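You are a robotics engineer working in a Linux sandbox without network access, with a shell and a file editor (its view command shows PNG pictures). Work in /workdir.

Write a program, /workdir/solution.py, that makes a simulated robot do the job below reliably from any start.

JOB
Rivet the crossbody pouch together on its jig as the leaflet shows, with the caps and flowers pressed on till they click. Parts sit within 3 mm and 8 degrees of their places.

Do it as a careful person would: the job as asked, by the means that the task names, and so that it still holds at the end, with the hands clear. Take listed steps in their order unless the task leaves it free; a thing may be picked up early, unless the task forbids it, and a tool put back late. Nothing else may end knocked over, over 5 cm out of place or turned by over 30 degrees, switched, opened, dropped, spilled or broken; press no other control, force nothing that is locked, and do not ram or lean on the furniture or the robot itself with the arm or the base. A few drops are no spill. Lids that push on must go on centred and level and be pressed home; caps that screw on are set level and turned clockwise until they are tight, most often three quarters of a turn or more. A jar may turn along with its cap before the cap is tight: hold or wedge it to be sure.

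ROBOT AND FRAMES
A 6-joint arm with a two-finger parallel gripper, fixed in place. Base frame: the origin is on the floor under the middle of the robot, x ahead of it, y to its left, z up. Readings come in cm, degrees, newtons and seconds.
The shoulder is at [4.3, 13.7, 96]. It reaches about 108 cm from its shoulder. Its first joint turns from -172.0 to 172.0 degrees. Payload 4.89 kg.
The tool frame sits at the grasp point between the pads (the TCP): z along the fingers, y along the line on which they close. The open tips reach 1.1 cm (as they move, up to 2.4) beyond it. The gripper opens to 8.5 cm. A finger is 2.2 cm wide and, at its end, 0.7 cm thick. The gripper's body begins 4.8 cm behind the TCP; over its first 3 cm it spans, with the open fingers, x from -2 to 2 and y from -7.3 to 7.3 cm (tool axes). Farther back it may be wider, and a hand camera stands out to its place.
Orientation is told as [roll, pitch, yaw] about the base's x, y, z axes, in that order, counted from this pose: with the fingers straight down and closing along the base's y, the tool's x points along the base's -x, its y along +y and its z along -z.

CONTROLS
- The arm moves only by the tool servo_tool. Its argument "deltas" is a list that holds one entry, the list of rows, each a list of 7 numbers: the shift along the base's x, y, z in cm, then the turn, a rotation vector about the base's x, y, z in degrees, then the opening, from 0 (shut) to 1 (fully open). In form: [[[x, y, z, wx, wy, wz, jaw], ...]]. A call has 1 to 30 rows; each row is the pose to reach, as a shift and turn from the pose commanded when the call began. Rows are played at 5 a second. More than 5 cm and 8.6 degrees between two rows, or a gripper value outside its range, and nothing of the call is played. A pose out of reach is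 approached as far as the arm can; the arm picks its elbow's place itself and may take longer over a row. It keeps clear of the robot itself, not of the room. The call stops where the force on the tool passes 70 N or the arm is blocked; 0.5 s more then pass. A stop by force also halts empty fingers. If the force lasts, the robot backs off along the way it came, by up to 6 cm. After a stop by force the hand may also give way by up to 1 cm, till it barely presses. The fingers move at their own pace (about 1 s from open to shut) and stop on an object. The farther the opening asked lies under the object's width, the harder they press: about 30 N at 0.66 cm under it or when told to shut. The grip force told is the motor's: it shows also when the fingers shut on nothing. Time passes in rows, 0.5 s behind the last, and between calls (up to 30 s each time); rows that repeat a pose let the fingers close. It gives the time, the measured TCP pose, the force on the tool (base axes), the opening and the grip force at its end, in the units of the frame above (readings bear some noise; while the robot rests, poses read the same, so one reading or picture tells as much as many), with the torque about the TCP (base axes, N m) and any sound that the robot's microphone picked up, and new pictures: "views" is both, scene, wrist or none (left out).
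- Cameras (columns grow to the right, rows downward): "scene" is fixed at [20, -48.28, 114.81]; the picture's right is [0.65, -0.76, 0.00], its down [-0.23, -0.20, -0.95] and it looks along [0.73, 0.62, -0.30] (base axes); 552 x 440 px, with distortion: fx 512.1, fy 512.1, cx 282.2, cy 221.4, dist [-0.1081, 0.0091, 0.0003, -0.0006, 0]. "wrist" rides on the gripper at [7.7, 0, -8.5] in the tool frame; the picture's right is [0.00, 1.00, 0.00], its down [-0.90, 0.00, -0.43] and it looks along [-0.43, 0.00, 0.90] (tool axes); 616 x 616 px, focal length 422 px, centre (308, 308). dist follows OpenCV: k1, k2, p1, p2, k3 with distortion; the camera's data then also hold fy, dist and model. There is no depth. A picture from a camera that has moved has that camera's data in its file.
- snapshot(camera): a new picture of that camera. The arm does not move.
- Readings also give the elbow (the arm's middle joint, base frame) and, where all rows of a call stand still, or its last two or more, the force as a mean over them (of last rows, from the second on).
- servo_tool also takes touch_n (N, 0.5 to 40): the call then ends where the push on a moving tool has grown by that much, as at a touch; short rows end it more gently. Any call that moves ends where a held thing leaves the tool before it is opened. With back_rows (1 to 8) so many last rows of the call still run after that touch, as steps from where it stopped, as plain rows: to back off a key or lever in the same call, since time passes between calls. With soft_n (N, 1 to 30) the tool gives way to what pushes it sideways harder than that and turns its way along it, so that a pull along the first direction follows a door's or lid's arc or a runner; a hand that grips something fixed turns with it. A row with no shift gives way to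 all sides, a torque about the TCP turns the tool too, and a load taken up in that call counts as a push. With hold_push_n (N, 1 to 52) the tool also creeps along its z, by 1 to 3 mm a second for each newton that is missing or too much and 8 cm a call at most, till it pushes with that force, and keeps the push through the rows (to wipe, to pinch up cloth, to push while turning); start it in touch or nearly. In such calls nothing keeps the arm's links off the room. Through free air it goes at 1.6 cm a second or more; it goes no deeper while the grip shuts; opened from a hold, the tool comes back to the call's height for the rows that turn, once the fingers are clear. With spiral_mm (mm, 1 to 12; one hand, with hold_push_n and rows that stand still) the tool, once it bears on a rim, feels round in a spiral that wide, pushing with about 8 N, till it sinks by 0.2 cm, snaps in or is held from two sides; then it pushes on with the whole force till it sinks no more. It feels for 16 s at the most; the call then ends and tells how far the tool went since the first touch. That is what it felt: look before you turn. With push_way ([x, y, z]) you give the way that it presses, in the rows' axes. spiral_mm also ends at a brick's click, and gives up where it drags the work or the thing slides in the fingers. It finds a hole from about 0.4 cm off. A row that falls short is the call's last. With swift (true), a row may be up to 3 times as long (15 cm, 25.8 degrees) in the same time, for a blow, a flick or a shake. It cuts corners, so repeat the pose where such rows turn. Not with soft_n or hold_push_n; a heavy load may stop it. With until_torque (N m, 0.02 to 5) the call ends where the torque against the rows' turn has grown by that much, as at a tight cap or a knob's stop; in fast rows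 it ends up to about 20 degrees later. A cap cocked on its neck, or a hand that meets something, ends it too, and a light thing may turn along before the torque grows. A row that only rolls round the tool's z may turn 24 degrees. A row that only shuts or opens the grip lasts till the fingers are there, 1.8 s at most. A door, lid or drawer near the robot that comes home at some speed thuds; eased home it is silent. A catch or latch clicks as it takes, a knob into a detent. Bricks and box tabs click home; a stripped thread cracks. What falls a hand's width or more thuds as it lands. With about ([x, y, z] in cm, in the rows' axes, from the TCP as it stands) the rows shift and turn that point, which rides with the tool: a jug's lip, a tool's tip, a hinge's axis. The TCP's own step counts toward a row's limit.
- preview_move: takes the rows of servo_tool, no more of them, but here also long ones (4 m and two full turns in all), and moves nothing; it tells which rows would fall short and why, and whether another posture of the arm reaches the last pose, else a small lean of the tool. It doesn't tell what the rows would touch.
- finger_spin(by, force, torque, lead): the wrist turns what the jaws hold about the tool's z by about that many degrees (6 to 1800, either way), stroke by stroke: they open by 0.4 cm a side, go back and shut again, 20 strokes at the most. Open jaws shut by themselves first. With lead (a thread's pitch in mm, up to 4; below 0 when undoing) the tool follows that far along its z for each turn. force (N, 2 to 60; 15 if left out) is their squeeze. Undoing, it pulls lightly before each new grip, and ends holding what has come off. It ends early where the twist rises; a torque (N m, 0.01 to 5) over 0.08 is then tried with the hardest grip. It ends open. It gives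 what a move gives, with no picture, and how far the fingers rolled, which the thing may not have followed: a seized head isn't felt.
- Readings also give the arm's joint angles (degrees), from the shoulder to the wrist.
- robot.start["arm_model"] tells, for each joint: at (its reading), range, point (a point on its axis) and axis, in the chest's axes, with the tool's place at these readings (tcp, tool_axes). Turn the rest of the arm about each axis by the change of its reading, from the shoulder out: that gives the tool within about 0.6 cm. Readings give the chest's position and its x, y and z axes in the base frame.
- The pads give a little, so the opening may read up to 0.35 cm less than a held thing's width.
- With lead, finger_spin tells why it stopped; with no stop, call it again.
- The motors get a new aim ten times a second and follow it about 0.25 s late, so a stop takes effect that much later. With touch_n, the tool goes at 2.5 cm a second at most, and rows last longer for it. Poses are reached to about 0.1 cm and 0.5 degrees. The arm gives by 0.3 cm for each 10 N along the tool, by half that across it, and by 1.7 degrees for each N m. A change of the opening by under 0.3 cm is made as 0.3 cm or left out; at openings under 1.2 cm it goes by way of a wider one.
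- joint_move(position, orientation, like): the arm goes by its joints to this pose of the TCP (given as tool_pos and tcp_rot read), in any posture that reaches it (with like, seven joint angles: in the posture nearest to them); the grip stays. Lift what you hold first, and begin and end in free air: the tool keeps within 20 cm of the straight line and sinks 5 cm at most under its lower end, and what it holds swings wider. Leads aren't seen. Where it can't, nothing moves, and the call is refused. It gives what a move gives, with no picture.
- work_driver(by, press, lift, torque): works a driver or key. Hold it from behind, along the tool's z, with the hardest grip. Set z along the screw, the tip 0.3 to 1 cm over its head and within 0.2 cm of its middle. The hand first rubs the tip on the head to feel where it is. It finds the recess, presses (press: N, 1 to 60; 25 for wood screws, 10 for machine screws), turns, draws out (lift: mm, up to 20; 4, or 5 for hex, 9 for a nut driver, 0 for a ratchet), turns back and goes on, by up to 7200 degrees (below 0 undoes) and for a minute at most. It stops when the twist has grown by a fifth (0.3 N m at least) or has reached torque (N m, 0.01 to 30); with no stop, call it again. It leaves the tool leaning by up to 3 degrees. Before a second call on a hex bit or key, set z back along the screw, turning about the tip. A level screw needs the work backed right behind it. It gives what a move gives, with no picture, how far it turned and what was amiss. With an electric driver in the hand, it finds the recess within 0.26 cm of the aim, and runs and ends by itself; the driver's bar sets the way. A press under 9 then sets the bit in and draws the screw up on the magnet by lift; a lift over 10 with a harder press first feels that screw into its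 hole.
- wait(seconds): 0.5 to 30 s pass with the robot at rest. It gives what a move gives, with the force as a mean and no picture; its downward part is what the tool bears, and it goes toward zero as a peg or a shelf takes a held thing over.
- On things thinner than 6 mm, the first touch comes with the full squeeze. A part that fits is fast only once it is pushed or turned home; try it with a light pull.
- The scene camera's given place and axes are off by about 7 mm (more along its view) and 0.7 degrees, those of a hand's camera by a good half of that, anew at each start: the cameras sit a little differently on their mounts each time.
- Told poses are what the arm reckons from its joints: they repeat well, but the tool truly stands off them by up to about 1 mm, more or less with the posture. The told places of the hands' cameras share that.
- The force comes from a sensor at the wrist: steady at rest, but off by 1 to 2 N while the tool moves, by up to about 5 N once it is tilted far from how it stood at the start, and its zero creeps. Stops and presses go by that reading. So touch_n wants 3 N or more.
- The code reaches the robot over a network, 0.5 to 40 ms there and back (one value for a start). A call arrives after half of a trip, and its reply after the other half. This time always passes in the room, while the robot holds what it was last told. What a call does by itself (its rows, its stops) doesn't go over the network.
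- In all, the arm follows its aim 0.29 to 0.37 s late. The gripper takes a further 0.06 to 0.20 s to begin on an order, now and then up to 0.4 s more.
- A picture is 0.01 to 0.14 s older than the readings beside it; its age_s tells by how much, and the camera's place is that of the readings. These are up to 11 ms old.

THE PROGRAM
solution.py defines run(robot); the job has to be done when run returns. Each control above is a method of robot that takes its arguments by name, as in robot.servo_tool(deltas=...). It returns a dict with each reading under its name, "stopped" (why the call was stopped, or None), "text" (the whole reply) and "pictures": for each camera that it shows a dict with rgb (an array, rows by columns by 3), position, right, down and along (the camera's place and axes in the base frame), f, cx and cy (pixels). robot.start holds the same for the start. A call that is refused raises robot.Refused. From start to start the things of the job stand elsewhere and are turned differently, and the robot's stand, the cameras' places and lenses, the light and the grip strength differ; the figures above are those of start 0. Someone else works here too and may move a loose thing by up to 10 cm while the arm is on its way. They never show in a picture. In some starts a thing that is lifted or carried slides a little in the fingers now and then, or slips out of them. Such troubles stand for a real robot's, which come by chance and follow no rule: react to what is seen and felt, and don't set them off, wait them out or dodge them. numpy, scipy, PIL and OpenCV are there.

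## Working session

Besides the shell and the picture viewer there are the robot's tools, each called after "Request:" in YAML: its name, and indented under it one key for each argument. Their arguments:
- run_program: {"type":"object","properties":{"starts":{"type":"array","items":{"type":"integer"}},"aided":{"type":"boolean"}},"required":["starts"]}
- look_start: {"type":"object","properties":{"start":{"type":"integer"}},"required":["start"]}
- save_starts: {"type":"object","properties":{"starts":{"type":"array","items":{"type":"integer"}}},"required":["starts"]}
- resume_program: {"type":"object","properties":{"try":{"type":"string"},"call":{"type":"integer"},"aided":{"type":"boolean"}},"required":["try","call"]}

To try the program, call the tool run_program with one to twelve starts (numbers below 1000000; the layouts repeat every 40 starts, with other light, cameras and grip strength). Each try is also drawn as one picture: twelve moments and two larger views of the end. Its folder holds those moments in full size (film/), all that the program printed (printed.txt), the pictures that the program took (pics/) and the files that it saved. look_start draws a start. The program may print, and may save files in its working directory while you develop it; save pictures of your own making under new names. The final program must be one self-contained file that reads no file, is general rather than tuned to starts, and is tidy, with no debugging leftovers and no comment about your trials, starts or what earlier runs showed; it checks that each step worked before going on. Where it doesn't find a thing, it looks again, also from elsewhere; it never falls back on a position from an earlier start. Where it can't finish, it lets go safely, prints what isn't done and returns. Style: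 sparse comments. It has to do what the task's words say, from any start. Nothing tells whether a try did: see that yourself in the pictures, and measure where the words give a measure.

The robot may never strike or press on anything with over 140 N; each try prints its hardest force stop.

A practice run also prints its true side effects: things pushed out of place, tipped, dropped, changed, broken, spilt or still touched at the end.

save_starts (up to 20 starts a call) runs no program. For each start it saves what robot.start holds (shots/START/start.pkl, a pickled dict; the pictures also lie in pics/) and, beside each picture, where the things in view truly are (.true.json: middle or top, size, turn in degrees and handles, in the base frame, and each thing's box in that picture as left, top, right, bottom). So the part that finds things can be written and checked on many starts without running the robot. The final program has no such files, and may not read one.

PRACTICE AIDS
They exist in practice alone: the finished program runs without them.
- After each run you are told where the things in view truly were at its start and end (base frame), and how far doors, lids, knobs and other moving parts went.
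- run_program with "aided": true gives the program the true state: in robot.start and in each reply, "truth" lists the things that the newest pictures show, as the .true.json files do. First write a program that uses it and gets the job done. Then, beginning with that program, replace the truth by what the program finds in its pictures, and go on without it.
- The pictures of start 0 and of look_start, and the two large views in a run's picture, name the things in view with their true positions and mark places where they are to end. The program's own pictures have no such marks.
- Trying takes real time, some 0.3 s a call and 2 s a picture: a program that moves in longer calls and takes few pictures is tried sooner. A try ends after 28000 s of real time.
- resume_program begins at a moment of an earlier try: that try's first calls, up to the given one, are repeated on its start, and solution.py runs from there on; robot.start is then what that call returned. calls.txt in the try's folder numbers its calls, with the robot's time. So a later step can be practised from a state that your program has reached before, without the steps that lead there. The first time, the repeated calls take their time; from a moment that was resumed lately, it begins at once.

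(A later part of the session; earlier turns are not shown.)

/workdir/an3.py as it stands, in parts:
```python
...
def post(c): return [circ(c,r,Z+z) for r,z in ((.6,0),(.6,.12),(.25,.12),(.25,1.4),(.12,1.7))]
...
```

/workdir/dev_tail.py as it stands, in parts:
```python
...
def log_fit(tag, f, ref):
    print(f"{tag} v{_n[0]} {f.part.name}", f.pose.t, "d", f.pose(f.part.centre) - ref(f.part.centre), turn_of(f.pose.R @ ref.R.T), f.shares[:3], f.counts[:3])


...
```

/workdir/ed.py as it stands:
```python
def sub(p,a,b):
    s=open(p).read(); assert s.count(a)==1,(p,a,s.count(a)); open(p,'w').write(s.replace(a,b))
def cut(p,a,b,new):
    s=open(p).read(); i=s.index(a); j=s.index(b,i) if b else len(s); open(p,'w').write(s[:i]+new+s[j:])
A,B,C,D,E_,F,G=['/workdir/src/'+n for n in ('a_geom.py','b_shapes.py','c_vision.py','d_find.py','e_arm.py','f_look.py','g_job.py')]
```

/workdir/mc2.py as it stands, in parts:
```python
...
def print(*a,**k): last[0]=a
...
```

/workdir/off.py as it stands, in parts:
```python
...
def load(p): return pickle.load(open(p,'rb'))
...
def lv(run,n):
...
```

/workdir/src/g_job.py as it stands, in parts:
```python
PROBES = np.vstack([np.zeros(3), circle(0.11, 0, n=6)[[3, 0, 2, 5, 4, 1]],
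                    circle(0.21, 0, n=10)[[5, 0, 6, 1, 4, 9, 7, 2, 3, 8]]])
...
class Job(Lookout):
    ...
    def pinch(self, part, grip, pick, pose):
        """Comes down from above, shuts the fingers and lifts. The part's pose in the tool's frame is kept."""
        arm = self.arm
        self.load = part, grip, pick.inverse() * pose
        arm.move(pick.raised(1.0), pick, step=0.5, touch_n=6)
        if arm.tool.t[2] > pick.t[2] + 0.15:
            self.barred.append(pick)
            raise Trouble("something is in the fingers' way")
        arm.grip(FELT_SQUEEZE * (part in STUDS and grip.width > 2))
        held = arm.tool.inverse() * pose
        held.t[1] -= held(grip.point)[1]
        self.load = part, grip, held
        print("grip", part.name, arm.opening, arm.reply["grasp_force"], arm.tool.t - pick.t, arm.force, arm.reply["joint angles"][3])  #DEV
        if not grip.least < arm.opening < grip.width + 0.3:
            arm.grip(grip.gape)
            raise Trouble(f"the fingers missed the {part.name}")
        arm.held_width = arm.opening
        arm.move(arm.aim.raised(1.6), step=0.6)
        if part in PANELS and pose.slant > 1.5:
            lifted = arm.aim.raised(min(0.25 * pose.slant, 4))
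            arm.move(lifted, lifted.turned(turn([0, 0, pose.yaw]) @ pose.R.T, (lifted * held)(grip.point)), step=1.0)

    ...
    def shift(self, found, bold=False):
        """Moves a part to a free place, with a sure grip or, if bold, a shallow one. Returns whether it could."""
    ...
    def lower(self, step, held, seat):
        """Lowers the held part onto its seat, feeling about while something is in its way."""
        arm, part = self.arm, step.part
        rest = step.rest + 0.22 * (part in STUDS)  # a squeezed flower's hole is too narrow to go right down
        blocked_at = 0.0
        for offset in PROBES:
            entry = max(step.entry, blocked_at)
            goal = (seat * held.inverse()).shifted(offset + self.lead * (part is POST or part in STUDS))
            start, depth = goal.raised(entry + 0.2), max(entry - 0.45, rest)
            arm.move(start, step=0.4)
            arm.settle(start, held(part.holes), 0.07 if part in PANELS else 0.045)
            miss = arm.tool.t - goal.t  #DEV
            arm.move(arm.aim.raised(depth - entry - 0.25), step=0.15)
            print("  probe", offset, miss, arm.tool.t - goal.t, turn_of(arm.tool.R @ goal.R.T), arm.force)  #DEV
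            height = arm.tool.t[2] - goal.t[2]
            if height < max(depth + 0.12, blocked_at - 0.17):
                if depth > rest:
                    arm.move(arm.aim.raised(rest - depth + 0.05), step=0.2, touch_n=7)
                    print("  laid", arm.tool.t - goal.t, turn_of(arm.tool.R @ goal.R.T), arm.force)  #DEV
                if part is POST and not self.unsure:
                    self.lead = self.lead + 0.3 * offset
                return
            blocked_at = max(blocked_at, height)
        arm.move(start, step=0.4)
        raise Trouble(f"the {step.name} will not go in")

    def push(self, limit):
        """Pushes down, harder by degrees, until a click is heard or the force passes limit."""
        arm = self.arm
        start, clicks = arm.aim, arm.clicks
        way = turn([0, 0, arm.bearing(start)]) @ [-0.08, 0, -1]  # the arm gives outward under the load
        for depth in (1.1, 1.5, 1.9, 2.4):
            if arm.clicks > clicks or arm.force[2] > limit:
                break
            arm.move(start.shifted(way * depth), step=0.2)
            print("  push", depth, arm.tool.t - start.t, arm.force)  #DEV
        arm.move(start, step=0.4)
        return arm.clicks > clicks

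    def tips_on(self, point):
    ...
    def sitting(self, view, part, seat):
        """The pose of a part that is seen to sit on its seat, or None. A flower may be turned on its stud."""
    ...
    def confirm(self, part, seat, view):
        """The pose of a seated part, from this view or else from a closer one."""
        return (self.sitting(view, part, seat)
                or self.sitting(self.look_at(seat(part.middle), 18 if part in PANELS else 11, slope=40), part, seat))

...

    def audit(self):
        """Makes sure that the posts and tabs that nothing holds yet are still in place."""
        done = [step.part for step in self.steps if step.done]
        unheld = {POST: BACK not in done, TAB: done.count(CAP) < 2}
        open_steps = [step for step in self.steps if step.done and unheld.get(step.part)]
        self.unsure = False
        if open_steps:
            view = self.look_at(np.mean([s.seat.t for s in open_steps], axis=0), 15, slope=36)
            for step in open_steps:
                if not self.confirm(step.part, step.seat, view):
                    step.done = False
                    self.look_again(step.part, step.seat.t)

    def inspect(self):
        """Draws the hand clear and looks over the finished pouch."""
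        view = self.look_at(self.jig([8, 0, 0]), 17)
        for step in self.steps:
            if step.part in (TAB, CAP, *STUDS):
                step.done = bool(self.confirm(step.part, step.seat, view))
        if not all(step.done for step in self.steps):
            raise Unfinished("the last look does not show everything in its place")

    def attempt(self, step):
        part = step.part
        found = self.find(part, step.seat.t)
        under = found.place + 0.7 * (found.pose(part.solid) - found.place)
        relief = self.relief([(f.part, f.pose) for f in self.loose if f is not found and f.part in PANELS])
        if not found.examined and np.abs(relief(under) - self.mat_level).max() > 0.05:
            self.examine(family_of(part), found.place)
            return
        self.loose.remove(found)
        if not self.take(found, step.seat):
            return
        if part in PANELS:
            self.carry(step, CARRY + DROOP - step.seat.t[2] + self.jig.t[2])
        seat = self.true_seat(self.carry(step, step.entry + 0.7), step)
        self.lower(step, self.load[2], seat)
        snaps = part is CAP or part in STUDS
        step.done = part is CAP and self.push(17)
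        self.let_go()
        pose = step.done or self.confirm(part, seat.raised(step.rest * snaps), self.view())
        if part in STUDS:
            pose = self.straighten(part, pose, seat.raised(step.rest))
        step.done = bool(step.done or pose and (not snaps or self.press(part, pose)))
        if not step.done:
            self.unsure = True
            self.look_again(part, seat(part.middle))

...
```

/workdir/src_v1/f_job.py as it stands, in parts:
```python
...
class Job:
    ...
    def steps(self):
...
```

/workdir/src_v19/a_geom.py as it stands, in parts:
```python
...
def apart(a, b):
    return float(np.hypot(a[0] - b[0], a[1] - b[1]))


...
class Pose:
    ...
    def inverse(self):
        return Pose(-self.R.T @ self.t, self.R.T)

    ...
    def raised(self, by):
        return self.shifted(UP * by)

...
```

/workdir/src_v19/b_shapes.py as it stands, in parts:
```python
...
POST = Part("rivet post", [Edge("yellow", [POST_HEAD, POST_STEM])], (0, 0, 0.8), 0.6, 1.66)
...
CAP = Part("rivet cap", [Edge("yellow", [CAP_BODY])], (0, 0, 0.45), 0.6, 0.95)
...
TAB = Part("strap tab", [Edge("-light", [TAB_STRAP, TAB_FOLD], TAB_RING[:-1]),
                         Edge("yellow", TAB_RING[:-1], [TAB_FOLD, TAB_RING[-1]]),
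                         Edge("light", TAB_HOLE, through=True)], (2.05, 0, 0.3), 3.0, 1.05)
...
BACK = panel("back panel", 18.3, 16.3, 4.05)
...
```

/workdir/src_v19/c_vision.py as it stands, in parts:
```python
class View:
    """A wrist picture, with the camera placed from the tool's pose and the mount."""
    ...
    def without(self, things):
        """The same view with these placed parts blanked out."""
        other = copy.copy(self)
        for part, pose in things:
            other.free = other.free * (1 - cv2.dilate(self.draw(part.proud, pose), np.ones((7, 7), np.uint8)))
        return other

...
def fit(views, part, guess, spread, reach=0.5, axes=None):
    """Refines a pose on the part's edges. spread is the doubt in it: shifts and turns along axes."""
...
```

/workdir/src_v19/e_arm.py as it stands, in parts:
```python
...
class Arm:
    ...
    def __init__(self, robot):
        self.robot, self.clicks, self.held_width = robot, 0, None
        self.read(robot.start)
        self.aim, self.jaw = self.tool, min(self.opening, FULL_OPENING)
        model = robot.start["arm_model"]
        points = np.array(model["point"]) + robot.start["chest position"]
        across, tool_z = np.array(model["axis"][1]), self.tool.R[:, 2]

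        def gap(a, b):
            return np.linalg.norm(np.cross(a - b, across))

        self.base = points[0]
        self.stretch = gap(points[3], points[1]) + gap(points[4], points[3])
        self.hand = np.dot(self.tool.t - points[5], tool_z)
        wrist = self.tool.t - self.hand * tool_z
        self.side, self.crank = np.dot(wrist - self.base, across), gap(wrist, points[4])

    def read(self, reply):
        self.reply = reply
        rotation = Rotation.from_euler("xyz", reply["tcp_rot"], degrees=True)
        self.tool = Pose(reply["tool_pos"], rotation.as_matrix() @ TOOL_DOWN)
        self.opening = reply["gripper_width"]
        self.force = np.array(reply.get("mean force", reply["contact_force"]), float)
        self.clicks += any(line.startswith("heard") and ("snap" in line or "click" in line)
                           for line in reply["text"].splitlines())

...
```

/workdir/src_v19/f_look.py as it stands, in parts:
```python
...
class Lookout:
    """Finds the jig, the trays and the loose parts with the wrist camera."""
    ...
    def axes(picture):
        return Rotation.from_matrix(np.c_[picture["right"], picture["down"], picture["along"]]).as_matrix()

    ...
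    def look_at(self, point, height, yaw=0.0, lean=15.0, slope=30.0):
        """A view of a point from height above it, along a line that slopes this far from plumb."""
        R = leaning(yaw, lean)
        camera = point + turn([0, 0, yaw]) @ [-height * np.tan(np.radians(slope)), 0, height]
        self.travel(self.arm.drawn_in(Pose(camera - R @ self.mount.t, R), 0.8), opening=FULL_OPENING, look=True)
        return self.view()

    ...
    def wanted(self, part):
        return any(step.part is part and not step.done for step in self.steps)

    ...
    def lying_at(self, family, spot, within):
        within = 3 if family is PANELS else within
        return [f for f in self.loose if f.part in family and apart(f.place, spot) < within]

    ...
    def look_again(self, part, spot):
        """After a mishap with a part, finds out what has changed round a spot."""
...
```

Request:
resume_program:
  try: "064_start3259"
  call: 131
  aided: true

```text
start 3259: the program ran to its end; ended at 288 s after 1 calls; force stops 0; side effects: bag make cap3 is still touched; picture: runs/067_start3259/film.png
truly, at the start (base frame, cm): rivet post middle [68.5, 3.5, 76.3], turned -86.0 degrees; rivet post middle [68.8, -0.6, 76.3], turned -86.0 degrees; rivet post middle [69.1, -4.8, 76.3], turned -86.0 degrees; rivet post middle [72.7, 3.8, 76.3], turned -86.0 degrees; rivet post middle [73.0, -0.3, 76.3], turned -86.0 degrees; rivet post middle [73.3, -4.5, 76.3], turned -86.0 degrees; back panel middle [76.8, 59.1, 76.2], turned -93.0 degrees; tall pocket middle [75.8, 45.1, 76.2], turned -93.0 degrees; short pocket middle [81.6, -14.9, 76.2], turned -86.0 degrees; strap tab middle [70.7, -11.8, 76.0], turned -86.0 degrees; strap tab middle [71.2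, -18.7, 76.0], turned -86.0 degrees; rivet cap middle [76.9, 4.2, 76.0], turned -86.0 degrees; rivet cap middle [77.2, 0.0, 76.0], turned -86.0 degrees; rivet cap middle [77.5, -4.2, 76.0], turned -86.0 degrees; rivet cap middle [81.1, 4.5, 76.0], turned -86.0 degrees; rivet cap middle [81.4, 0.3, 76.0], turned -86.0 degrees
truly, at the end (base frame, cm): rivet post middle [84.8, 25.9, 77.0], turned -85.0 degrees; rivet post middle [88.8, 25.9, 77.0], turned -85.0 degrees; rivet post middle [88.8, 17.1, 77.0], turned -85.0 degrees; back panel middle [84.0, 21.4, 77.1], turned -90.0 degrees; tall pocket middle [82.1, 21.4, 77.3], turned -90.0 degrees; short pocket middle [80.0, 21.5, 77.6], turned -90.0 degrees; strap tab middle [88.8, 27.9, 77.5], turned 91.0 degrees; strap tab middle [88.8, 14.9, 77.5], turned -92.0 degrees; rivet cap middle [76.9, 4.2, 76.0], turned -86.0 degrees; rivet cap middle [77.2, 0.0, 76.0], turned -86.0 degrees; rivet cap middle [77.5, -4.2, 76.0], turned -86.0 degrees; rivet cap middle [88.9, 25.9, 78.4], turned -86.0 degrees; rivet cap middle [81.4, 0.3, 76.0], turned -86.0 degrees; rivet cap middle [81.7, -3.9, 76.0], turned -86.0 degrees; felt flower middle [84.8, 3.9, 76.1], turned -86.0 degrees; felt flower middle [85.3, -2.0, 76.1], turned -86.0 degrees
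287.9
tool_pos: [88.78, 25.88, 80.86]
tcp_rot: [0.3, -18.0, -0.4]
contact_force: [1.2, 1.2, -0.9]
moment: [-0.15, 0.13, -0.09]
gripper_width: 1.19
grasp_force: 36.9
joint angles: [9.2, 55.2, 0.0, 64.5, 137.6, 92.6, 9.2]
elbow: [40.31, 6.3, 120.29]
joints allow a turn about the tool's z of: [160.0, -180.0]
chest position: [-0.0, 0.0, 96.01]
chest axes: [[1.0, 0.0, 0.0], [0.0, 1.0, 0.0], [0.0, 0.0, 1.0]]
{'name': 'rivet post', 'centre': [84.8, 25.9, 77.0], 'size': [1.2, 1.2, 1.7], 'yaw': -85.0, 'tilt': 0, 'foot_top_z': [76.1, 77.8]}
{'name': 'rivet post', 'centre': [88.8, 25.9, 77.0], 'size': [1.2, 1.2, 1.7], 'yaw': -85.0, 'tilt': 0, 'foot_top_z': [76.1, 77.8]}
{'name': 'rivet post', 'centre': [88.8, 17.1, 77.0], 'size': [1.2, 1.2, 1.7], 'yaw': -85.0, 'tilt': 0, 'foot_top_z': [76.1, 77.8]}
{'name': 'back panel', 'centre': [84.0, 21.4, 77.1], 'size': [10.4, 19.2, 1.3], 'yaw': -90.0, 'tilt': 0, 'foot_top_z': [76.4, 77.7]}
{'name': 'tall pocket', 'centre': [82.1, 21.4, 77.3], 'size': [10.4, 15.4, 1.3], 'yaw': -90.0, 'tilt': 0, 'foot_top_z': [76.7, 78.0]}
{'name': 'short pocket', 'centre': [80.0, 21.5, 77.6], 'size': [10.4, 11.4, 1.3], 'yaw': -90.0, 'tilt': 0, 'foot_top_z': [76.9, 78.3]}
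{'name': 'strap tab', 'centre': [88.8, 27.9, 77.5], 'size': [5.9, 3.1, 1.1], 'yaw': 91.0, 'tilt': 0, 'foot_top_z': [76.9, 78.0]}
{'name': 'strap tab', 'centre': [88.8, 14.9, 77.5], 'size': [5.9, 3.1, 1.1], 'yaw': -92.0, 'tilt': 0, 'foot_top_z': [76.9, 78.0]}
{'name': 'rivet cap', 'centre': [76.9, 4.2, 76.0], 'size': [1.2, 1.2, 1.0], 'yaw': -86.0, 'tilt': 0, 'foot_top_z': [75.5, 76.4]}
{'name': 'rivet cap', 'centre': [77.2, 0.0, 76.0], 'size': [1.2, 1.2, 1.0], 'yaw': -86.0, 'tilt': 0, 'foot_top_z': [75.5, 76.4]}
{'name': 'rivet cap', 'centre': [77.5, -4.2, 76.0], 'size': [1.2, 1.2, 1.0], 'yaw': -86.0, 'tilt': 0, 'foot_top_z': [75.5, 76.4]}
{'name': 'rivet cap', 'centre': [88.9, 25.9, 78.4], 'size': [1.2, 1.2, 1.0], 'yaw': -86.0, 'tilt': 0, 'foot_top_z': [77.9, 78.9]}
{'name': 'rivet cap', 'centre': [81.4, 0.3, 76.0], 'size': [1.2, 1.2, 1.0], 'yaw': -86.0, 'tilt': 0, 'foot_top_z': [75.5, 76.4]}
{'name': 'rivet cap', 'centre': [81.7, -3.9, 76.0], 'size': [1.2, 1.2, 1.0], 'yaw': -86.0, 'tilt': 0, 'foot_top_z': [75.5, 76.4]}
{'name': 'felt flower', 'centre': [84.8, 3.9, 76.1], 'size': [3.0, 3.0, 1.2], 'yaw': -86.0, 'tilt': 0, 'foot_top_z': [75.5, 76.7]}
{'name': 'felt flower', 'centre': [85.3, -2.0, 76.1], 'size': [3.0, 3.0, 1.2], 'yaw': -86.0, 'tilt': 0, 'foot_top_z': [75.5, 76.7]}
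```

Request:
resume_program:
  try: "064_start3259"
  call: 130
  aided: true

```text
start 3259: the program ran to its end; ended at 286 s after 1 calls; force stops 0; side effects: bag make cap3 is still touched; picture: runs/068_start3259/film.png
truly, at the start (base frame, cm): rivet post middle [68.5, 3.5, 76.3], turned -86.0 degrees; rivet post middle [68.8, -0.6, 76.3], turned -86.0 degrees; rivet post middle [69.1, -4.8, 76.3], turned -86.0 degrees; rivet post middle [72.7, 3.8, 76.3], turned -86.0 degrees; rivet post middle [73.0, -0.3, 76.3], turned -86.0 degrees; rivet post middle [73.3, -4.5, 76.3], turned -86.0 degrees; back panel middle [76.8, 59.1, 76.2], turned -93.0 degrees; tall pocket middle [75.8, 45.1, 76.2], turned -93.0 degrees; short pocket middle [81.6, -14.9, 76.2], turned -86.0 degrees; strap tab middle [70.7, -11.8, 76.0], turned -86.0 degrees; strap tab middle [71.2, -18.7, 76.0], turned -86.0 degrees; rivet cap middle [76.9, 4.2, 76.0], turned -86.0 degrees; rivet cap middle [77.2, 0.0, 76.0], turned -86.0 degrees; rivet cap middle [77.5, -4.2, 76.0], turned -86.0 degrees; rivet cap middle [81.1, 4.5, 76.0], turned -86.0 degrees; rivet cap middle [81.4, 0.3, 76.0], turned -86.0 degrees
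truly, at the end (base frame, cm): rivet post middle [84.8, 25.9, 77.0], turned -85.0 degrees; rivet post middle [88.8, 25.9, 77.0], turned -85.0 degrees; rivet post middle [88.8, 17.1, 77.0], turned -85.0 degrees; back panel middle [84.0, 21.4, 77.1], turned -90.0 degrees; tall pocket middle [82.1, 21.4, 77.3], turned -90.0 degrees; short pocket middle [80.0, 21.5, 77.6], turned -90.0 degrees; strap tab middle [88.8, 27.9, 77.5], turned 91.0 degrees; strap tab middle [88.8, 14.9, 77.5], turned -92.0 degrees; rivet cap middle [76.9, 4.2, 76.0], turned -86.0 degrees; rivet cap middle [77.2, 0.0, 76.0], turned -86.0 degrees; rivet cap middle [77.5, -4.2, 76.0], turned -86.0 degrees; rivet cap middle [88.9, 25.8, 78.4], turned -86.0 degrees; rivet cap middle [81.4, 0.3, 76.0], turned -86.0 degrees; rivet cap middle [81.7, -3.9, 76.0], turned -86.0 degrees; felt flower middle [84.8, 3.9, 76.1], turned -86.0 degrees; felt flower middle [85.3, -2.0, 76.1], turned -86.0 degrees
286.4
tool_pos: [88.72, 25.81, 80.87]
tcp_rot: [0.3, -18.0, -0.4]
contact_force: [0.5, 0.9, -0.7]
moment: [-0.13, 0.06, -0.08]
gripper_width: 1.19
grasp_force: 36.9
joint angles: [9.2, 55.1, 0.0, 64.8, 137.7, 92.6, 9.1]
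elbow: [40.31, 6.3, 120.29]
joints allow a turn about the tool's z of: [160.0, -180.0]
chest position: [-0.0, 0.0, 96.01]
chest axes: [[1.0, 0.0, 0.0], [0.0, 1.0, 0.0], [0.0, 0.0, 1.0]]
{'name': 'rivet post', 'centre': [84.8, 25.9, 77.0], 'size': [1.2, 1.2, 1.7], 'yaw': -85.0, 'tilt': 0, 'foot_top_z': [76.1, 77.8]}
{'name': 'rivet post', 'centre': [88.8, 25.9, 77.0], 'size': [1.2, 1.2, 1.7], 'yaw': -85.0, 'tilt': 0, 'foot_top_z': [76.1, 77.8]}
{'name': 'rivet post', 'centre': [88.8, 17.1, 77.0], 'size': [1.2, 1.2, 1.7], 'yaw': -85.0, 'tilt': 0, 'foot_top_z': [76.1, 77.8]}
{'name': 'back panel', 'centre': [84.0, 21.4, 77.1], 'size': [10.4, 19.2, 1.3], 'yaw': -90.0, 'tilt': 0, 'foot_top_z': [76.4, 77.7]}
{'name': 'tall pocket', 'centre': [82.1, 21.4, 77.3], 'size': [10.4, 15.4, 1.3], 'yaw': -90.0, 'tilt': 0, 'foot_top_z': [76.7, 78.0]}
{'name': 'short pocket', 'centre': [80.0, 21.5, 77.6], 'size': [10.4, 11.4, 1.3], 'yaw': -90.0, 'tilt': 0, 'foot_top_z': [76.9, 78.3]}
{'name': 'strap tab', 'centre': [88.8, 27.9, 77.5], 'size': [5.9, 3.1, 1.1], 'yaw': 91.0, 'tilt': 0, 'foot_top_z': [76.9, 78.0]}
{'name': 'strap tab', 'centre': [88.8, 14.9, 77.5], 'size': [5.9, 3.1, 1.1], 'yaw': -92.0, 'tilt': 0, 'foot_top_z': [76.9, 78.0]}
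{'name': 'rivet cap', 'centre': [76.9, 4.2, 76.0], 'size': [1.2, 1.2, 1.0], 'yaw': -86.0, 'tilt': 0, 'foot_top_z': [75.5, 76.4]}
{'name': 'rivet cap', 'centre': [77.2, 0.0, 76.0], 'size': [1.2, 1.2, 1.0], 'yaw': -86.0, 'tilt': 0, 'foot_top_z': [75.5, 76.4]}
{'name': 'rivet cap', 'centre': [77.5, -4.2, 76.0], 'size': [1.2, 1.2, 1.0], 'yaw': -86.0, 'tilt': 0, 'foot_top_z': [75.5, 76.4]}
{'name': 'rivet cap', 'centre': [88.9, 25.8, 78.4], 'size': [1.2, 1.2, 1.0], 'yaw': -86.0, 'tilt': 0, 'foot_top_z': [77.9, 78.9]}
{'name': 'rivet cap', 'centre': [81.4, 0.3, 76.0], 'size': [1.2, 1.2, 1.0], 'yaw': -86.0, 'tilt': 0, 'foot_top_z': [75.5, 76.4]}
{'name': 'rivet cap', 'centre': [81.7, -3.9, 76.0], 'size': [1.2, 1.2, 1.0], 'yaw': -86.0, 'tilt': 0, 'foot_top_z': [75.5, 76.4]}
{'name': 'felt flower', 'centre': [84.8, 3.9, 76.1], 'size': [3.0, 3.0, 1.2], 'yaw': -86.0, 'tilt': 0, 'foot_top_z': [75.5, 76.7]}
{'name': 'felt flower', 'centre': [85.3, -2.0, 76.1], 'size': [3.0, 3.0, 1.2], 'yaw': -86.0, 'tilt': 0, 'foot_top_z': [75.5, 76.7]}
```

```bash
cd /workdir && cp final_v19.py solution.py; ls runs | tail -3
```

```text
066_start3259
067_start3259
068_start3259
```

```bash
cd /workdir && cat > solution.py <<'E'
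def run(robot):
    s = robot.start
    print(s["text"][:160].replace("\n", "; "))
    r = robot.snapshot(camera="wrist")
    for t in r.get("truth") or []:
        if t["centre"][0] > 88 and t["centre"][1] > 24: print(t)
E
```

```text
(no output)
```

Request:
resume_program:
  try: "064_start3259"
  call: 132
  aided: true

```text
start 3259: the program ran to its end; ended at 289 s after 1 calls; force stops 0; side effects: bag make cap3 is still touched; picture: runs/069_start3259/film.png
truly, at the start (base frame, cm): rivet post middle [68.5, 3.5, 76.3], turned -86.0 degrees; rivet post middle [68.8, -0.6, 76.3], turned -86.0 degrees; rivet post middle [69.1, -4.8, 76.3], turned -86.0 degrees; rivet post middle [72.7, 3.8, 76.3], turned -86.0 degrees; rivet post middle [73.0, -0.3, 76.3], turned -86.0 degrees; rivet post middle [73.3, -4.5, 76.3], turned -86.0 degrees; back panel middle [76.8, 59.1, 76.2], turned -93.0 degrees; tall pocket middle [75.8, 45.1, 76.2], turned -93.0 degrees; short pocket middle [81.6, -14.9, 76.2], turned -86.0 degrees; strap tab middle [70.7, -11.8, 76.0], turned -86.0 degrees; strap tab middle [71.2, -18.7, 76.0], turned -86.0 degrees; rivet cap middle [76.9, 4.2, 76.0], turned -86.0 degrees; rivet cap middle [77.2, 0.0, 76.0], turned -86.0 degrees; rivet cap middle [77.5, -4.2, 76.0], turned -86.0 degrees; rivet cap middle [81.1, 4.5, 76.0], turned -86.0 degrees; rivet cap middle [81.4, 0.3, 76.0], turned -86.0 degrees
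truly, at the end (base frame, cm): rivet post middle [84.8, 25.9, 77.0], turned -85.0 degrees; rivet post middle [88.8, 25.9, 77.0], turned -85.0 degrees; rivet post middle [88.8, 17.1, 77.0], turned -85.0 degrees; back panel middle [84.0, 21.4, 77.1], turned -90.0 degrees; tall pocket middle [82.1, 21.4, 77.3], turned -90.0 degrees; short pocket middle [80.0, 21.5, 77.6], turned -90.0 degrees; strap tab middle [88.8, 27.9, 77.5], turned 91.0 degrees; strap tab middle [88.8, 14.9, 77.5], turned -92.0 degrees; rivet cap middle [76.9, 4.2, 76.0], turned -86.0 degrees; rivet cap middle [77.2, 0.0, 76.0], turned -86.0 degrees; rivet cap middle [77.5, -4.2, 76.0], turned -86.0 degrees; rivet cap middle [88.8, 25.9, 78.4], turned -86.0 degrees; rivet cap middle [81.4, 0.3, 76.0], turned -86.0 degrees; rivet cap middle [81.7, -3.9, 76.0], turned -86.0 degrees; felt flower middle [84.8, 3.9, 76.1], turned -86.0 degrees; felt flower middle [85.3, -2.0, 76.1], turned -86.0 degrees
time: 289.4; tool_pos: [88.7, 25.91, 80.83]; tcp_rot: [0.3, -18.0, -0.4]; contact_force: [1.0, 1.2, -0.5]; moment: [-0.15, 0.13, -0.07]; gripper_width: 1.19; grasp_fo
{'name': 'rivet post', 'centre': [88.8, 25.9, 77.0], 'size': [1.2, 1.2, 1.7], 'yaw': -85.0, 'tilt': 0, 'foot_top_z': [76.1, 77.8]}
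{'name': 'strap tab', 'centre': [88.8, 27.9, 77.5], 'size': [5.9, 3.1, 1.1], 'yaw': 91.0, 'tilt': 0, 'foot_top_z': [76.9, 78.0]}
{'name': 'rivet cap', 'centre': [88.8, 25.9, 78.4], 'size': [1.2, 1.2, 1.0], 'yaw': -86.0, 'tilt': 0, 'foot_top_z': [77.9, 78.8]}
```

Request:
resume_program:
  try: "064_start3259"
  call: 135
  aided: true

```text
start 3259: the program ran to its end; ended at 294 s after 1 calls; force stops 0; side effects: bag make cap3 is still touched; picture: runs/070_start3259/film.png
truly, at the start (base frame, cm): rivet post middle [68.5, 3.5, 76.3], turned -86.0 degrees; rivet post middle [68.8, -0.6, 76.3], turned -86.0 degrees; rivet post middle [69.1, -4.8, 76.3], turned -86.0 degrees; rivet post middle [72.7, 3.8, 76.3], turned -86.0 degrees; rivet post middle [73.0, -0.3, 76.3], turned -86.0 degrees; rivet post middle [73.3, -4.5, 76.3], turned -86.0 degrees; back panel middle [76.8, 59.1, 76.2], turned -93.0 degrees; tall pocket middle [75.8, 45.1, 76.2], turned -93.0 degrees; short pocket middle [81.6, -14.9, 76.2], turned -86.0 degrees; strap tab middle [70.7, -11.8, 76.0], turned -86.0 degrees; strap tab middle [71.2, -18.7, 76.0], turned -86.0 degrees; rivet cap middle [76.9, 4.2, 76.0], turned -86.0 degrees; rivet cap middle [77.2, 0.0, 76.0], turned -86.0 degrees; rivet cap middle [77.5, -4.2, 76.0], turned -86.0 degrees; rivet cap middle [81.1, 4.5, 76.0], turned -86.0 degrees; rivet cap middle [81.4, 0.3, 76.0], turned -86.0 degrees
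truly, at the end (base frame, cm): rivet post middle [84.8, 25.9, 77.0], turned -85.0 degrees; rivet post middle [88.8, 17.1, 77.0], turned -85.0 degrees; back panel middle [84.0, 21.4, 77.1], turned -90.0 degrees; tall pocket middle [82.1, 21.4, 77.3], turned -90.0 degrees; short pocket middle [80.0, 21.5, 77.6], turned -90.0 degrees; strap tab middle [88.8, 27.9, 77.5], turned 91.0 degrees; strap tab middle [88.8, 14.9, 77.5], turned -92.0 degrees; rivet cap middle [76.9, 4.2, 76.0], turned -86.0 degrees; rivet cap middle [77.2, 0.0, 76.0], turned -86.0 degrees; rivet cap middle [77.5, -4.2, 76.0], turned -86.0 degrees; rivet cap middle [88.8, 25.9, 77.8], turned -86.0 degrees; rivet cap middle [81.4, 0.3, 76.0], turned -86.0 degrees; rivet cap middle [81.7, -3.9, 76.0], turned -86.0 degrees; felt flower middle [84.8, 3.9, 76.1], turned -86.0 degrees; felt flower middle [85.3, -2.0, 76.1], turned -86.0 degrees; rivet jig middle [84.0, 21.5, 76.1], turned -90.0 degrees
time: 294.4; tool_pos: [88.62, 25.87, 80.27]; tcp_rot: [0.3, -18.0, -0.4]; contact_force: [1.8, 1.4, 1.6]; moment: [-0.18, 0.2, -0.08]; gripper_width: 1.19; grasp_for
{'name': 'strap tab', 'centre': [88.8, 27.9, 77.5], 'size': [5.9, 3.1, 1.1], 'yaw': 91.0, 'tilt': 0, 'foot_top_z': [76.9, 78.0]}
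{'name': 'rivet cap', 'centre': [88.8, 25.9, 77.8], 'size': [1.2, 1.2, 1.0], 'yaw': -86.0, 'tilt': 0, 'foot_top_z': [77.3, 78.3]}
```

```bash
cd /workdir && cp final_v19.py solution.py; ls runs | tail -3
```

```text
068_start3259
069_start3259
070_start3259
```

```bash
cd /workdir && python - <<'E'
import glob,re,collections
import numpy as np
st=collections.defaultdict(list)
num=lambda s:[float(x) for x in s.split()]
for f in sorted(glob.glob('runs/0[3-6]*/log.txt')):
    L=open(f).read().splitlines(); cur=None
    for i,l in enumerate(L):
        if l.startswith('hand'): cur=' '.join(l.split()[2:4])
        elif l.startswith('  probe'):
            g=re.findall(r'\[([^\]]*)\]',l)
            nxt=next((x for x in L[i+1:] if not x.startswith('   !')),'')
            ok=not nxt.startswith(('  probe','TROUBLE'))
            st[cur,ok].append((num(g[2])[2],num(g[1])[2],num(g[4])[2],f.split('/')[1],not any(num(g[0]))))
for k,v in sorted(st.items()):
    h=np.array([x[0] for x in v]); F=np.array([x[2] for x in v]); d=np.array([x[1]-x[0] for x in v])
    print(k,len(v),'h',np.percentile(h,[0,1,10,50,90,99,100]).round(2),'F',np.percentile(F,[0,1,50,99,100]).round(1),'went',np.percentile(d,[0,1,50,99,100]).round(2))
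print([x[:4] for x in st['rivet cap',False] if x[4]][:70])
print([x[:4] for x in st['rivet post',False] if x[4]])
print([x[:4] for x in st['strap tab',False] if x[4]])
E
```

```text
('back panel', True) 130 h [0.8  0.8  0.83 0.86 0.9  0.93 0.94] F [-4.1 -2.3  0.1  2.4  2.4] went [0.6  0.61 0.7  0.78 0.79]
('pink flower', True) 117 h [0.25 0.26 0.28 0.3  0.32 0.37 0.4 ] F [-2.  -1.3  1.1  3.2  3.4] went [0.36 0.37 0.45 0.51 0.54]
('rivet cap', False) 919 h [0.56 0.61 0.7  0.74 0.77 0.79 0.84] F [ 5.1  6.5  8.9 13.7 15.9] went [0.02 0.05 0.21 0.29 0.34]
('rivet cap', True) 735 h [0.08 0.1  0.13 0.17 0.19 0.21 0.26] F [-1.2 -0.5  1.9  3.9  5. ] went [0.45 0.53 0.62 0.7  0.72]
('rivet post', False) 137 h [0.12 0.17 0.25 0.28 0.31 0.51 0.53] F [ 2.1  3.2  4.3  8.9 12.1] went [0.14 0.15 0.22 0.34 0.43]
('rivet post', True) 806 h [-0.05 -0.02  0.02  0.05  0.07  0.09  0.27] F [-0.6  0.1  2.6  4.3  4.8] went [0.34 0.37 0.45 0.54 0.58]
('short pocket', True) 131 h [0.32 0.34 0.37 0.41 0.44 0.46 0.47] F [-1.8 -1.5  0.3  1.8  1.9] went [0.6  0.61 0.7  0.77 0.77]
('strap tab', False) 67 h [0.63 0.64 0.79 0.96 1.12 1.34 1.36] F [ 2.7  3.2  7.7 12.9 15.9] went [0.08 0.11 0.24 0.46 0.48]
('strap tab', True) 260 h [0.33 0.35 0.37 0.4  0.43 0.46 1.12] F [-2.  -1.7  0.3  2.   5. ] went [0.4  0.62 0.7  0.78 0.8 ]
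('tall pocket', True) 129 h [0.56 0.57 0.6  0.63 0.67 0.69 0.7 ] F [-1.7 -1.6  0.2  1.6  2.2] went [0.59 0.62 0.7  0.78 0.79]
('yellow flower', True) 115 h [0.25 0.26 0.27 0.3  0.33 0.41 0.42] F [-1.4 -1.3  1.   3.   3.2] went [0.31 0.33 0.45 0.54 0.55]
[(0.77, 0.84, 10.7, '032_start90'), (0.75, 0.81, 12.9, '037_start128'), (0.74, 0.82, 12.8, '037_start128'), (0.76, 0.81, 13.4, '037_start128'), (0.76, 0.8, 13.7, '037_start128'), (0.75, 0.82, 13.6, '037_start128'), (0.73, 0.8, 11.9, '037_start128'), (0.75, 0.83, 13.8, '037_start128'), (0.73, 0.81, 11.7, '037_start128'), (0.76, 0.82, 13.9, '037_start128'), (0.74, 0.81, 11.8, '037_start128'), (0.77, 0.83, 13.5, '037_start128'), (0.75, 0.83, 10.4, '037_start130'), (0.75, 0.8, 12.0, '037_start130'), (0.71, 0.8, 10.2, '037_start130'), (0.72, 0.81, 10.4, '037_start130'), (0.76, 0.81, 11.8, '037_start130'), (0.75, 0.79, 10.2, '037_start130'), (0.74, 0.8, 10.2, '037_start130'), (0.72, 0.84, 10.1, '037_start130'), (0.74, 0.79, 12.4, '037_start130'), (0.73, 0.78, 11.1, '037_start130'), (0.73, 0.81, 10.9, '037_start131'), (0.77, 0.82, 12.1, '037_start131'), (0.77, 0.82, 12.4, '037_start131'), (0.75, 0.8, 12.6, '037_start131'), (0.76, 0.83, 11.1, '037_start131'), (0.75, 0.82, 12.8, '037_start131'), (0.77, 0.82, 11.1, '037_start131'), (0.74, 0.81, 12.2, '037_start131'), (0.76, 0.81, 12.9, '037_start131'), (0.76, 0.81, 12.8, '037_start131'), (0.74, 0.81, 11.0, '037_start131'), (0.71, 0.78, 8.8, '037_start132'), (0.72, 0.8, 9.7, '037_start132'), (0.7, 0.76, 8.9, '037_start132'), (0.76, 0.8, 9.2, '037_start132'), (0.72, 0.81, 9.7, '037_start132'), (0.74, 0.79, 8.7, '037_start132'), (0.74, 0.76, 9.4, '037_start132'), (0.72, 0.77, 9.1, '037_start132'), (0.69, 0.79, 9.3, '037_start132'), (0.71, 0.82, 9.1, '037_start132'), (0.74, 0.78, 9.0,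 '037_start132'), (0.62, 0.81, 10.1, '037_start134'), (0.73, 0.81, 13.0, '037_start134'), (0.73, 0.83, 13.1, '037_start134'), (0.72, 0.83, 10.8, '037_start134'), (0.71, 0.81, 12.3, '037_start134'), (0.74, 0.82, 11.9, '037_start134'), (0.71, 0.79, 12.3, '037_start134'), (0.7, 0.79, 12.2, '037_start134'), (0.76, 0.83, 12.1, '037_start134'), (0.74, 0.82, 12.3, '037_start134'), (0.56, 0.65, 10.8, '052_start110')]
[(0.24, 0.54, 5.6, '036_start121'), (0.12, 0.55, 2.1, '037_start132'), (0.25, 0.54, 5.1, '040_start163'), (0.27, 0.54, 3.8, '040_start169'), (0.25, 0.5, 6.3, '048_start172'), (0.53, 0.67, 12.1, '060_start663'), (0.29, 0.51, 5.0, '061_start703'), (0.31, 0.5, 4.2, '061_start703'), (0.28, 0.53, 4.5, '061_start703'), (0.3, 0.52, 3.8, '061_start703'), (0.27, 0.55, 4.6, '061_start703'), (0.29, 0.48, 6.2, '061_start703'), (0.26, 0.53, 4.6, '061_start703'), (0.16, 0.51, 4.2, '061_start703')]
[(1.36, 1.44, 15.9, '034_start82'), (0.96, 1.2, 9.5, '034_start82'), (1.01, 1.19, 11.3, '034_start82'), (0.95, 1.21, 10.0, '034_start82'), (0.63, 1.11, 5.0, '034_start82')]
```

```bash
cd /workdir
grep -n "def seen_well" -A8 src/d_find.py; grep -n "def refit" -A8 src/d_find.py; cat > /tmp/t.py <<'E'
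exec(open('/workdir/off.py').read())
import json
from PIL import Image
v0=lv('065',47); j=v0.job
told=Pose(v0.tool.t,v0.tool.R).inverse()*Pose(v0.picture['position'],Lookout.axes(v0.picture))
def ov(n):
    pc=json.load(open(f'/workdir/runs/064_start3259/pics/{n:03d}_wrist.json')); pc['rgb']=np.array(Image.open(f'/workdir/runs/064_start3259/pics/{n:03d}_wrist.png').convert('RGB'))
    tool=Pose(pc['position'],Lookout.axes(pc))*told.inverse()
    return View(pc,tool,j.mount,8.5,j.balance)
tab=j.steps[9]; cap=j.steps[11]
for n in (155,222,273,274,275,276,277,315,392,426):
    v=ov(n); print(n)
    c=fit(v,CAP,cap.seat.raised(0.15),(0.3,0.3,0.2,3,3,0.1),0.4); log_fit('  cap',c,cap.seat)
    j.sitting(v,TAB,tab.seat); j.sitting(v.without([(CAP,c.pose)]),TAB,tab.seat)
E
python /tmp/t.py 2>&1 | cut -c1-170
```

```text
232:def seen_well(found):
233-    if found.part in PANELS:
234-        return max(found.shares[:2]) > 0.65 and found.shares[2] > 0.3
235-    return found.shares[1] > 0.55 and found.share > 0.3 if found.part is TAB else found.share > 0.65
236-
237-
238-def refit(view, found, reach):
239-    spread = ROUND if found.part in (POST, CAP) else (0.5, 0.5, 0.05, 0.5, 0.5, 3) if found.part in PANELS else FLAT
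240-    return fit_either_way([view], found.part, found.pose, spread, reach)
238:def refit(view, found, reach):
239-    spread = ROUND if found.part in (POST, CAP) else (0.5, 0.5, 0.05, 0.5, 0.5, 3) if found.part in PANELS else FLAT
240-    return fit_either_way([view], found.part, found.pose, spread, reach)
241-
242-
155
  cap v0 rivet cap [88.829 26.139 77.442] d [-0.003  0.3    0.214] [-0.034  0.011  0.   ] [0.167] [66]
after v0 strap tab [89.004 25.788 76.893] d [ 0.115 -0.054 -0.01 ] [ 0.406 -0.076  1.592] [0.569 0.926 0.   ] [153 108  27]
after v0 strap tab [89.003 25.787 76.894] d [ 0.115 -0.055 -0.009] [ 0.438 -0.116  1.555] [0.555 0.926 0.   ] [128 108   5]
222
  cap v0 rivet cap [88.651 25.932 77.328] d [-0.18   0.091  0.099] [ 0.222  0.175 -0.   ] [0.212] [66]
after v0 strap tab [88.795 25.74  76.888] d [ 0.077 -0.095 -0.093] [-1.733  0.504 -3.122] [0.34  0.871 0.037] [150 101  27]
after v0 strap tab [89.285 25.722 77.055] d [ 0.271 -0.109 -0.002] [-3.847 -0.329  5.029] [0.622 0.942 0.   ] [119 103   0]
BAD v0 strap tab [ 0.453 -0.118  0.137] 3.8598902229611403 5.024174080833063 [0.622 0.942]
273
  cap v0 rivet cap [88.996 25.991 77.415] d [0.161 0.156 0.187] [-0.521 -0.286 -0.001] [0.964] [55]
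after v0 strap tab [89.078 25.911 77.009] d [ 0.143  0.081 -0.003] [-2.617  0.287  2.889] [0.556 1.    0.261] [126  84  23]
BAD v0 strap tab [0.246 0.071 0.091] 2.632471297999499 2.8974911376849093 [0.556 1.   ]
after v0 strap tab [89.078 25.912 77.014] d [ 0.146  0.083 -0.004] [-2.772  0.253  2.806] [0.623 1.    0.   ] [106  84   0]
BAD v0 strap tab [0.246 0.072 0.096] 2.7830807284041903 2.813519938300715 [0.623 1.   ]
274
  cap v0 rivet cap [89.01  26.014 77.455] d [0.177 0.172 0.227] [ 0.3   -0.059 -0.001] [0.939] [66]
after v0 strap tab [89.12  25.957 77.057] d [ 0.213  0.133 -0.014] [-4.227 -0.399  2.029] [0.443 0.921 0.308] [149 101  26]
BAD v0 strap tab [0.288 0.117 0.138] 4.2452608603977895 2.0172520027792302 [0.443 0.921]
after v0 strap tab [89.115 25.955 77.049] d [ 0.21   0.131 -0.015] [-4.051 -0.244  1.982] [0.54  0.861 0.   ] [124 101   0]
BAD v0 strap tab [0.283 0.115 0.131] 4.058035993966705 1.9753763091091798 [0.54  0.861]
275
  cap v0 rivet cap [88.914 25.994 77.499] d [0.079 0.161 0.271] [-0.854 -0.421 -0.004] [0.892] [83]
after v0 strap tab [88.983 25.881 77.173] d [0.07  0.056 0.116] [-3.852 -0.312  2.214] [0.425 0.962 0.375] [193 130  32]
BAD v0 strap tab [0.151 0.041 0.255] 3.864401241008504 2.20563636213609 [0.425 0.962]
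after v0 strap tab [89.003 25.882 77.152] d [0.079 0.056 0.107] [-3.526 -0.335  2.529] [0.463 0.962 0.   ] [162 130   0]
BAD v0 strap tab [0.171 0.043 0.234] 3.541755146858475 2.521517418109056 [0.463 0.962]
276
  cap v0 rivet cap [89.004 25.964 77.423] d [0.171 0.128 0.194] [-0.489 -0.166 -0.   ] [1.] [54]
after v0 strap tab [89.099 25.883 77.023] d [0.147 0.052 0.015] [-2.486 -0.097  3.327] [0.421 1.    0.261] [126  82  23]
BAD v0 strap tab [0.267 0.044 0.105] 2.487411263456388 3.327086169588995 [0.421 1.   ]
after v0 strap tab [89.104 25.886 77.033] d [0.153 0.055 0.017] [-2.736 -0.296  3.299] [0.452 0.988 0.   ] [104  82   0]
BAD v0 strap tab [0.272 0.046 0.115] 2.7512463786523313 3.294280322221425 [0.452 0.988]
277
  cap v0 rivet cap [88.964 25.99  77.482] d [0.127 0.16  0.254] [-1.19 -0.58  0.  ] [0.975] [79]
after v0 strap tab [89.068 25.905 77.091] d [0.13  0.077 0.063] [-3.028 -0.125  2.925] [0.505 0.938 0.344] [182 129  32]
after v0 strap tab [89.069 25.907 77.093] d [0.134 0.079 0.062] [-3.143 -0.324  2.819] [0.556 0.969 0.   ] [153 127   0]
315
  cap v0 rivet cap [88.901 25.926 77.511] d [0.066 0.097 0.282] [-1.364 -0.344  0.001] [0.905] [84]
after v0 strap tab [88.951 25.799 77.179] d [ 0.034 -0.027  0.126] [-3.755 -0.165  2.33 ] [0.345 1.    0.212] [194 132  33]
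BAD v0 strap tab [ 0.118 -0.041  0.26 ] 3.7585474436533377 2.326619183639309 [0.345 1.   ]
after v0 strap tab [88.953 25.797 77.169] d [ 0.033 -0.029  0.123] [-3.563  0.006  2.447] [0.378 1.    0.   ] [164 132   0]
BAD v0 strap tab [ 0.121 -0.042  0.251] 3.5628990789919213 2.4493780453940985 [0.378 1.   ]
392
  cap v0 rivet cap [88.914 25.78  77.467] d [ 0.077 -0.051  0.239] [-1.123 -0.623 -0.001] [0.94] [83]
after v0 strap tab [88.943 25.745 77.13 ] d [ 0.059 -0.083  0.109] [-2.859  0.     1.45 ] [0.375 0.891 0.156] [192 129  32]
BAD v0 strap tab [ 0.111 -0.095  0.211] 2.8585789393770313 1.4508819703657423 [0.375 0.891]
after v0 strap tab [88.702 25.748 77.169] d [-0.033 -0.08   0.123] [-3.578 -0.99  -2.838] [0.337 0.969 0.   ] [163 131   0]
BAD v0 strap tab [-0.13  -0.092  0.25 ] 3.711939118895208 -2.872954807215933 [0.337 0.969]
426
  cap v0 rivet cap [88.874 25.805 77.535] d [ 0.037 -0.03   0.306] [-0.593 -0.61   0.002] [0.917] [84]
after v0 strap tab [88.919 25.753 77.102] d [ 0.    -0.078  0.109] [-2.091  0.413  2.463] [0.344 0.969 0.091] [192 131  33]
BAD v0 strap tab [ 0.086 -0.086  0.184] 2.131413656179536 2.4716018877747103 [0.344 0.969]
after v0 strap tab [88.92  25.755 77.097] d [ 0.001 -0.076  0.106] [-2.052  0.421  2.497] [0.401 0.962 0.   ] [157 131   0]
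```

```bash
cd /workdir && python - <<'E'
from ed import *
sub(G,'''        blocked_at = 0.0
        for offset in PROBES:
            entry = max(step.entry, blocked_at)
''','''        entry = step.entry
        for offset in PROBES if part is POST else PROBES[:7]:  # wider probes could drag a post from its socket
''')
sub(G,'''            if height < max(depth + 0.12, blocked_at - 0.17):
''','''            if height < depth + max((entry - depth) / 2, 0.15):
''')
sub(G,'''            blocked_at = max(blocked_at, height)
''','''            entry = max(entry, height)
''')
sub(G,'''        arm = self.arm
        start, clicks = arm.aim, arm.clicks
''','''        arm, start = self.arm, self.arm.aim
''')
sub(G,'''            if arm.clicks > clicks or arm.force[2] > limit:''','''            if arm.clicked or arm.force[2] > limit:''')
sub(G,'''        return arm.clicks > clicks
''','''        return arm.clicked
''')
sub(G,'''        self.lower(step, self.load[2], seat)
''','''        self.arm.clicked = False
        self.lower(step, self.load[2], seat)
''')
sub(E_,'''self.robot, self.clicks, self.held_width = robot, 0, None''','''self.robot, self.clicked, self.held_width = robot, False, None''')
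sub(E_,'''        self.clicks += any(line.startswith("heard") and ("snap" in line or "click" in line)
                           for line in reply["text"].splitlines())''','''        self.clicked |= any(line.startswith("heard") and ("snap" in line or "click" in line)
                            for line in reply["text"].splitlines())''')
cut(G,'''    def audit(self):''','''    def inspect(self):''','''    def unheld(self, step):
        """Whether a step's part is a post or a tab that nothing holds yet."""
        capped = any(part is CAP and apart(seat.t, step.seat.t) < 1 for part, seat in self.seated)
        return step.done and (step.part is POST and self.wanted(BACK) or step.part is TAB and not capped)

    def audit(self):
        """Makes sure that the parts that nothing holds yet are still in place."""
        open_steps = list(filter(self.unheld, self.steps))
        self.unsure = False
        if open_steps:
            view = self.look_at(np.mean([s.seat.t for s in open_steps], axis=0), 15, slope=36)
            for step in open_steps:
                if self.confirm(step.part, step.seat, view):
                    continue
                for cap in self.lying_at([CAP], step.seat(step.part.middle), 2.5):
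                    self.loose.remove(cap)
                    if self.shift(cap):
                        self.unsure = True
                        return
                    self.loose.append(cap)
                step.done = False
                self.look_again(step.part, step.seat.t)

''')
E
grep -n "clicks" src/*.py dev_tail.py x*.py; grep -hE "heard" runs/0[3-6]*/log.txt | sed -E "s/.*(heard[^']*)'.*/\1/" | sort | uniq -c; cat x11.py; sed -n '/def drag/,/def park(/p' src/g_job.py
```

```text
    966 heard: snap

# practice only: let small parts fall onto the jig near the seats, to test the recovery
_seen, _rng, _carry = set(), [], Job.carry
def _c(self, step, height):
    if not _rng: _rng.append(np.random.default_rng(int(abs(self.jig.t.sum()) * 1e6) % 2 ** 31))
    r = _rng[0]
    new = step.name not in _seen; _seen.add(step.name)
    if new and step.part not in PANELS and r.random() < (0.5 if step.part is POST else 0.3):
        part, grip, held = self.load
        at = step.seat.shifted([r.uniform(-2.5, 0.5), r.uniform(-1.5, 1.5), r.uniform(2.0, 3.0)])
        self.travel(at * held.inverse(), step=2.5)
        w = self.arm.held_width; self.arm.held_width = None
        self.arm.play([self.arm.aim.shifted([0.6 * k, 0, 0.1 * k]) for k in (1, 2, 3, 3)], min(w + 1.2, 8))
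        self.arm.move(self.arm.aim.raised(1)); self.arm.grip(0.0)
        print("FALL", step.name, self.jig.inverse()(at.t))
        raise Trouble("the part left the fingers")
    return _carry(self, step, height)
Job.carry = _c
    def drag(self, found):
        """Draws a hemmed-in part toward open ground under a light push of the shut fingertips."""
        relief, solid = self.relief(self.things), found.pose(found.part.solid)
        floor, top = solid[:, 2].min(), solid[solid[:, 2] > solid[:, 2].max() - 0.03].mean(axis=0)
        core = found.place + 0.7 * (solid - found.place)
        ground = found.place + np.vstack([circle(radius, 0) for radius in (0.8, 1.5, 2.2)])

        def crowding(way):
            in_the_way = np.maximum(relief(np.array([core + far * way for far in (0.5, 1, 1.5, 2)])), floor + 0.2)
            return 5 * in_the_way.mean() + np.maximum(relief(ground + 2 * way), floor).mean()

        ways = sorted(circle(1.0, 0), key=crowding)[:4]
        options = [(way, self.tips_on(top + share * way)) for way in ways for share in (-0.3, 0, 0.3, 0.6)]
        way, tool = max(options, key=lambda option: min(
            0.1, *(relief.clearance(option[1].shifted(far * option[0]), 0.0) for far in (0, 1, 2))))
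        print("DRAG", way, tool.t, relief.clearance(tool, 0.0))  #DEV
        if relief.clearance(tool, 0.0) > 0:
            self.travel(tool.raised(1.0), opening=0.0)
            self.arm.move(tool.raised(-0.5), step=0.15, touch_n=3)
            start = self.arm.aim
            print("  touched", self.arm.tool.t - tool.t, self.arm.force)  #DEV
            self.arm.play([start.shifted(way * max(far, 0)) for far in np.arange(-1, 2.3, 0.2)], hold_push_n=4)
            print("  dragged", self.arm.tool.t - tool.t, self.arm.force)  #DEV
            self.arm.move(self.arm.aim.raised(2.5), step=0.8)

    def parking(self, part, grip, held, flip=0, fallen=False):
        """The tool pose that sets a held part down on a free place in a tray."""
        relief, here = self.relief(self.things), (self.arm.tool * held).t
        corners = part.solid[:, :2]
        margins = [(0.3, 16), (3.3, 6)] if part in PANELS else [(0.5, 16), (1.5, 16)] + [(2.5, 16)] * (part is not TAB)
        footprint = np.vstack([box(*np.linspace(corners.min(0) - room, corners.max(0) + room, count).T, (0,))
                               for room, count in margins])
        facing = 90 - heading(held.inverse().R[:, 1])
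        yaws = (0,) if part in PANELS else (-90, 90, 0, 180) if part is TAB else (
            (-60, 60, -90, 90) if fallen and not flip else [facing + yaw for yaw in AROUND])
        for yaw in yaws if self.trays else ():
            options = []
            for tray in self.trays.values():
                rest = tray * Pose(yaw=yaw) * Pose(-part.middle * [1, 1, 0])
                shifts = box(np.arange(-7, 6, 0.4), np.arange(-11, 11.1, 0.8), (0,))
                bumps = np.mean(np.abs(relief(rest(footprint) + (shifts @ tray.R.T)[:, None]) - self.mat_level), axis=1)
                costs = 2000 * bumps + 2 * shifts[:, 0] + np.linalg.norm(rest.t + shifts @ tray.R.T - here, axis=1)
                options.append((costs.min(), rest.shifted(tray.R @ shifts[np.argmin(costs)])))
            rest = min(options, key=lambda option: option[0])[1]
            put = rest.turned(turn(rest.R[:, 1] * flip), rest(UP * WAIST)) * held.inverse()
            put = put.raised(part.radius - WAIST if flip else 0)
            put = put.raised(max(0.0, 0.08 - grip.clearance(relief, put)))
            if self.arm.reaches(put, 0.1) and self.arm.reaches(put.raised(3), 0.1):
                return put
        return None

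    def park(self, put):
```

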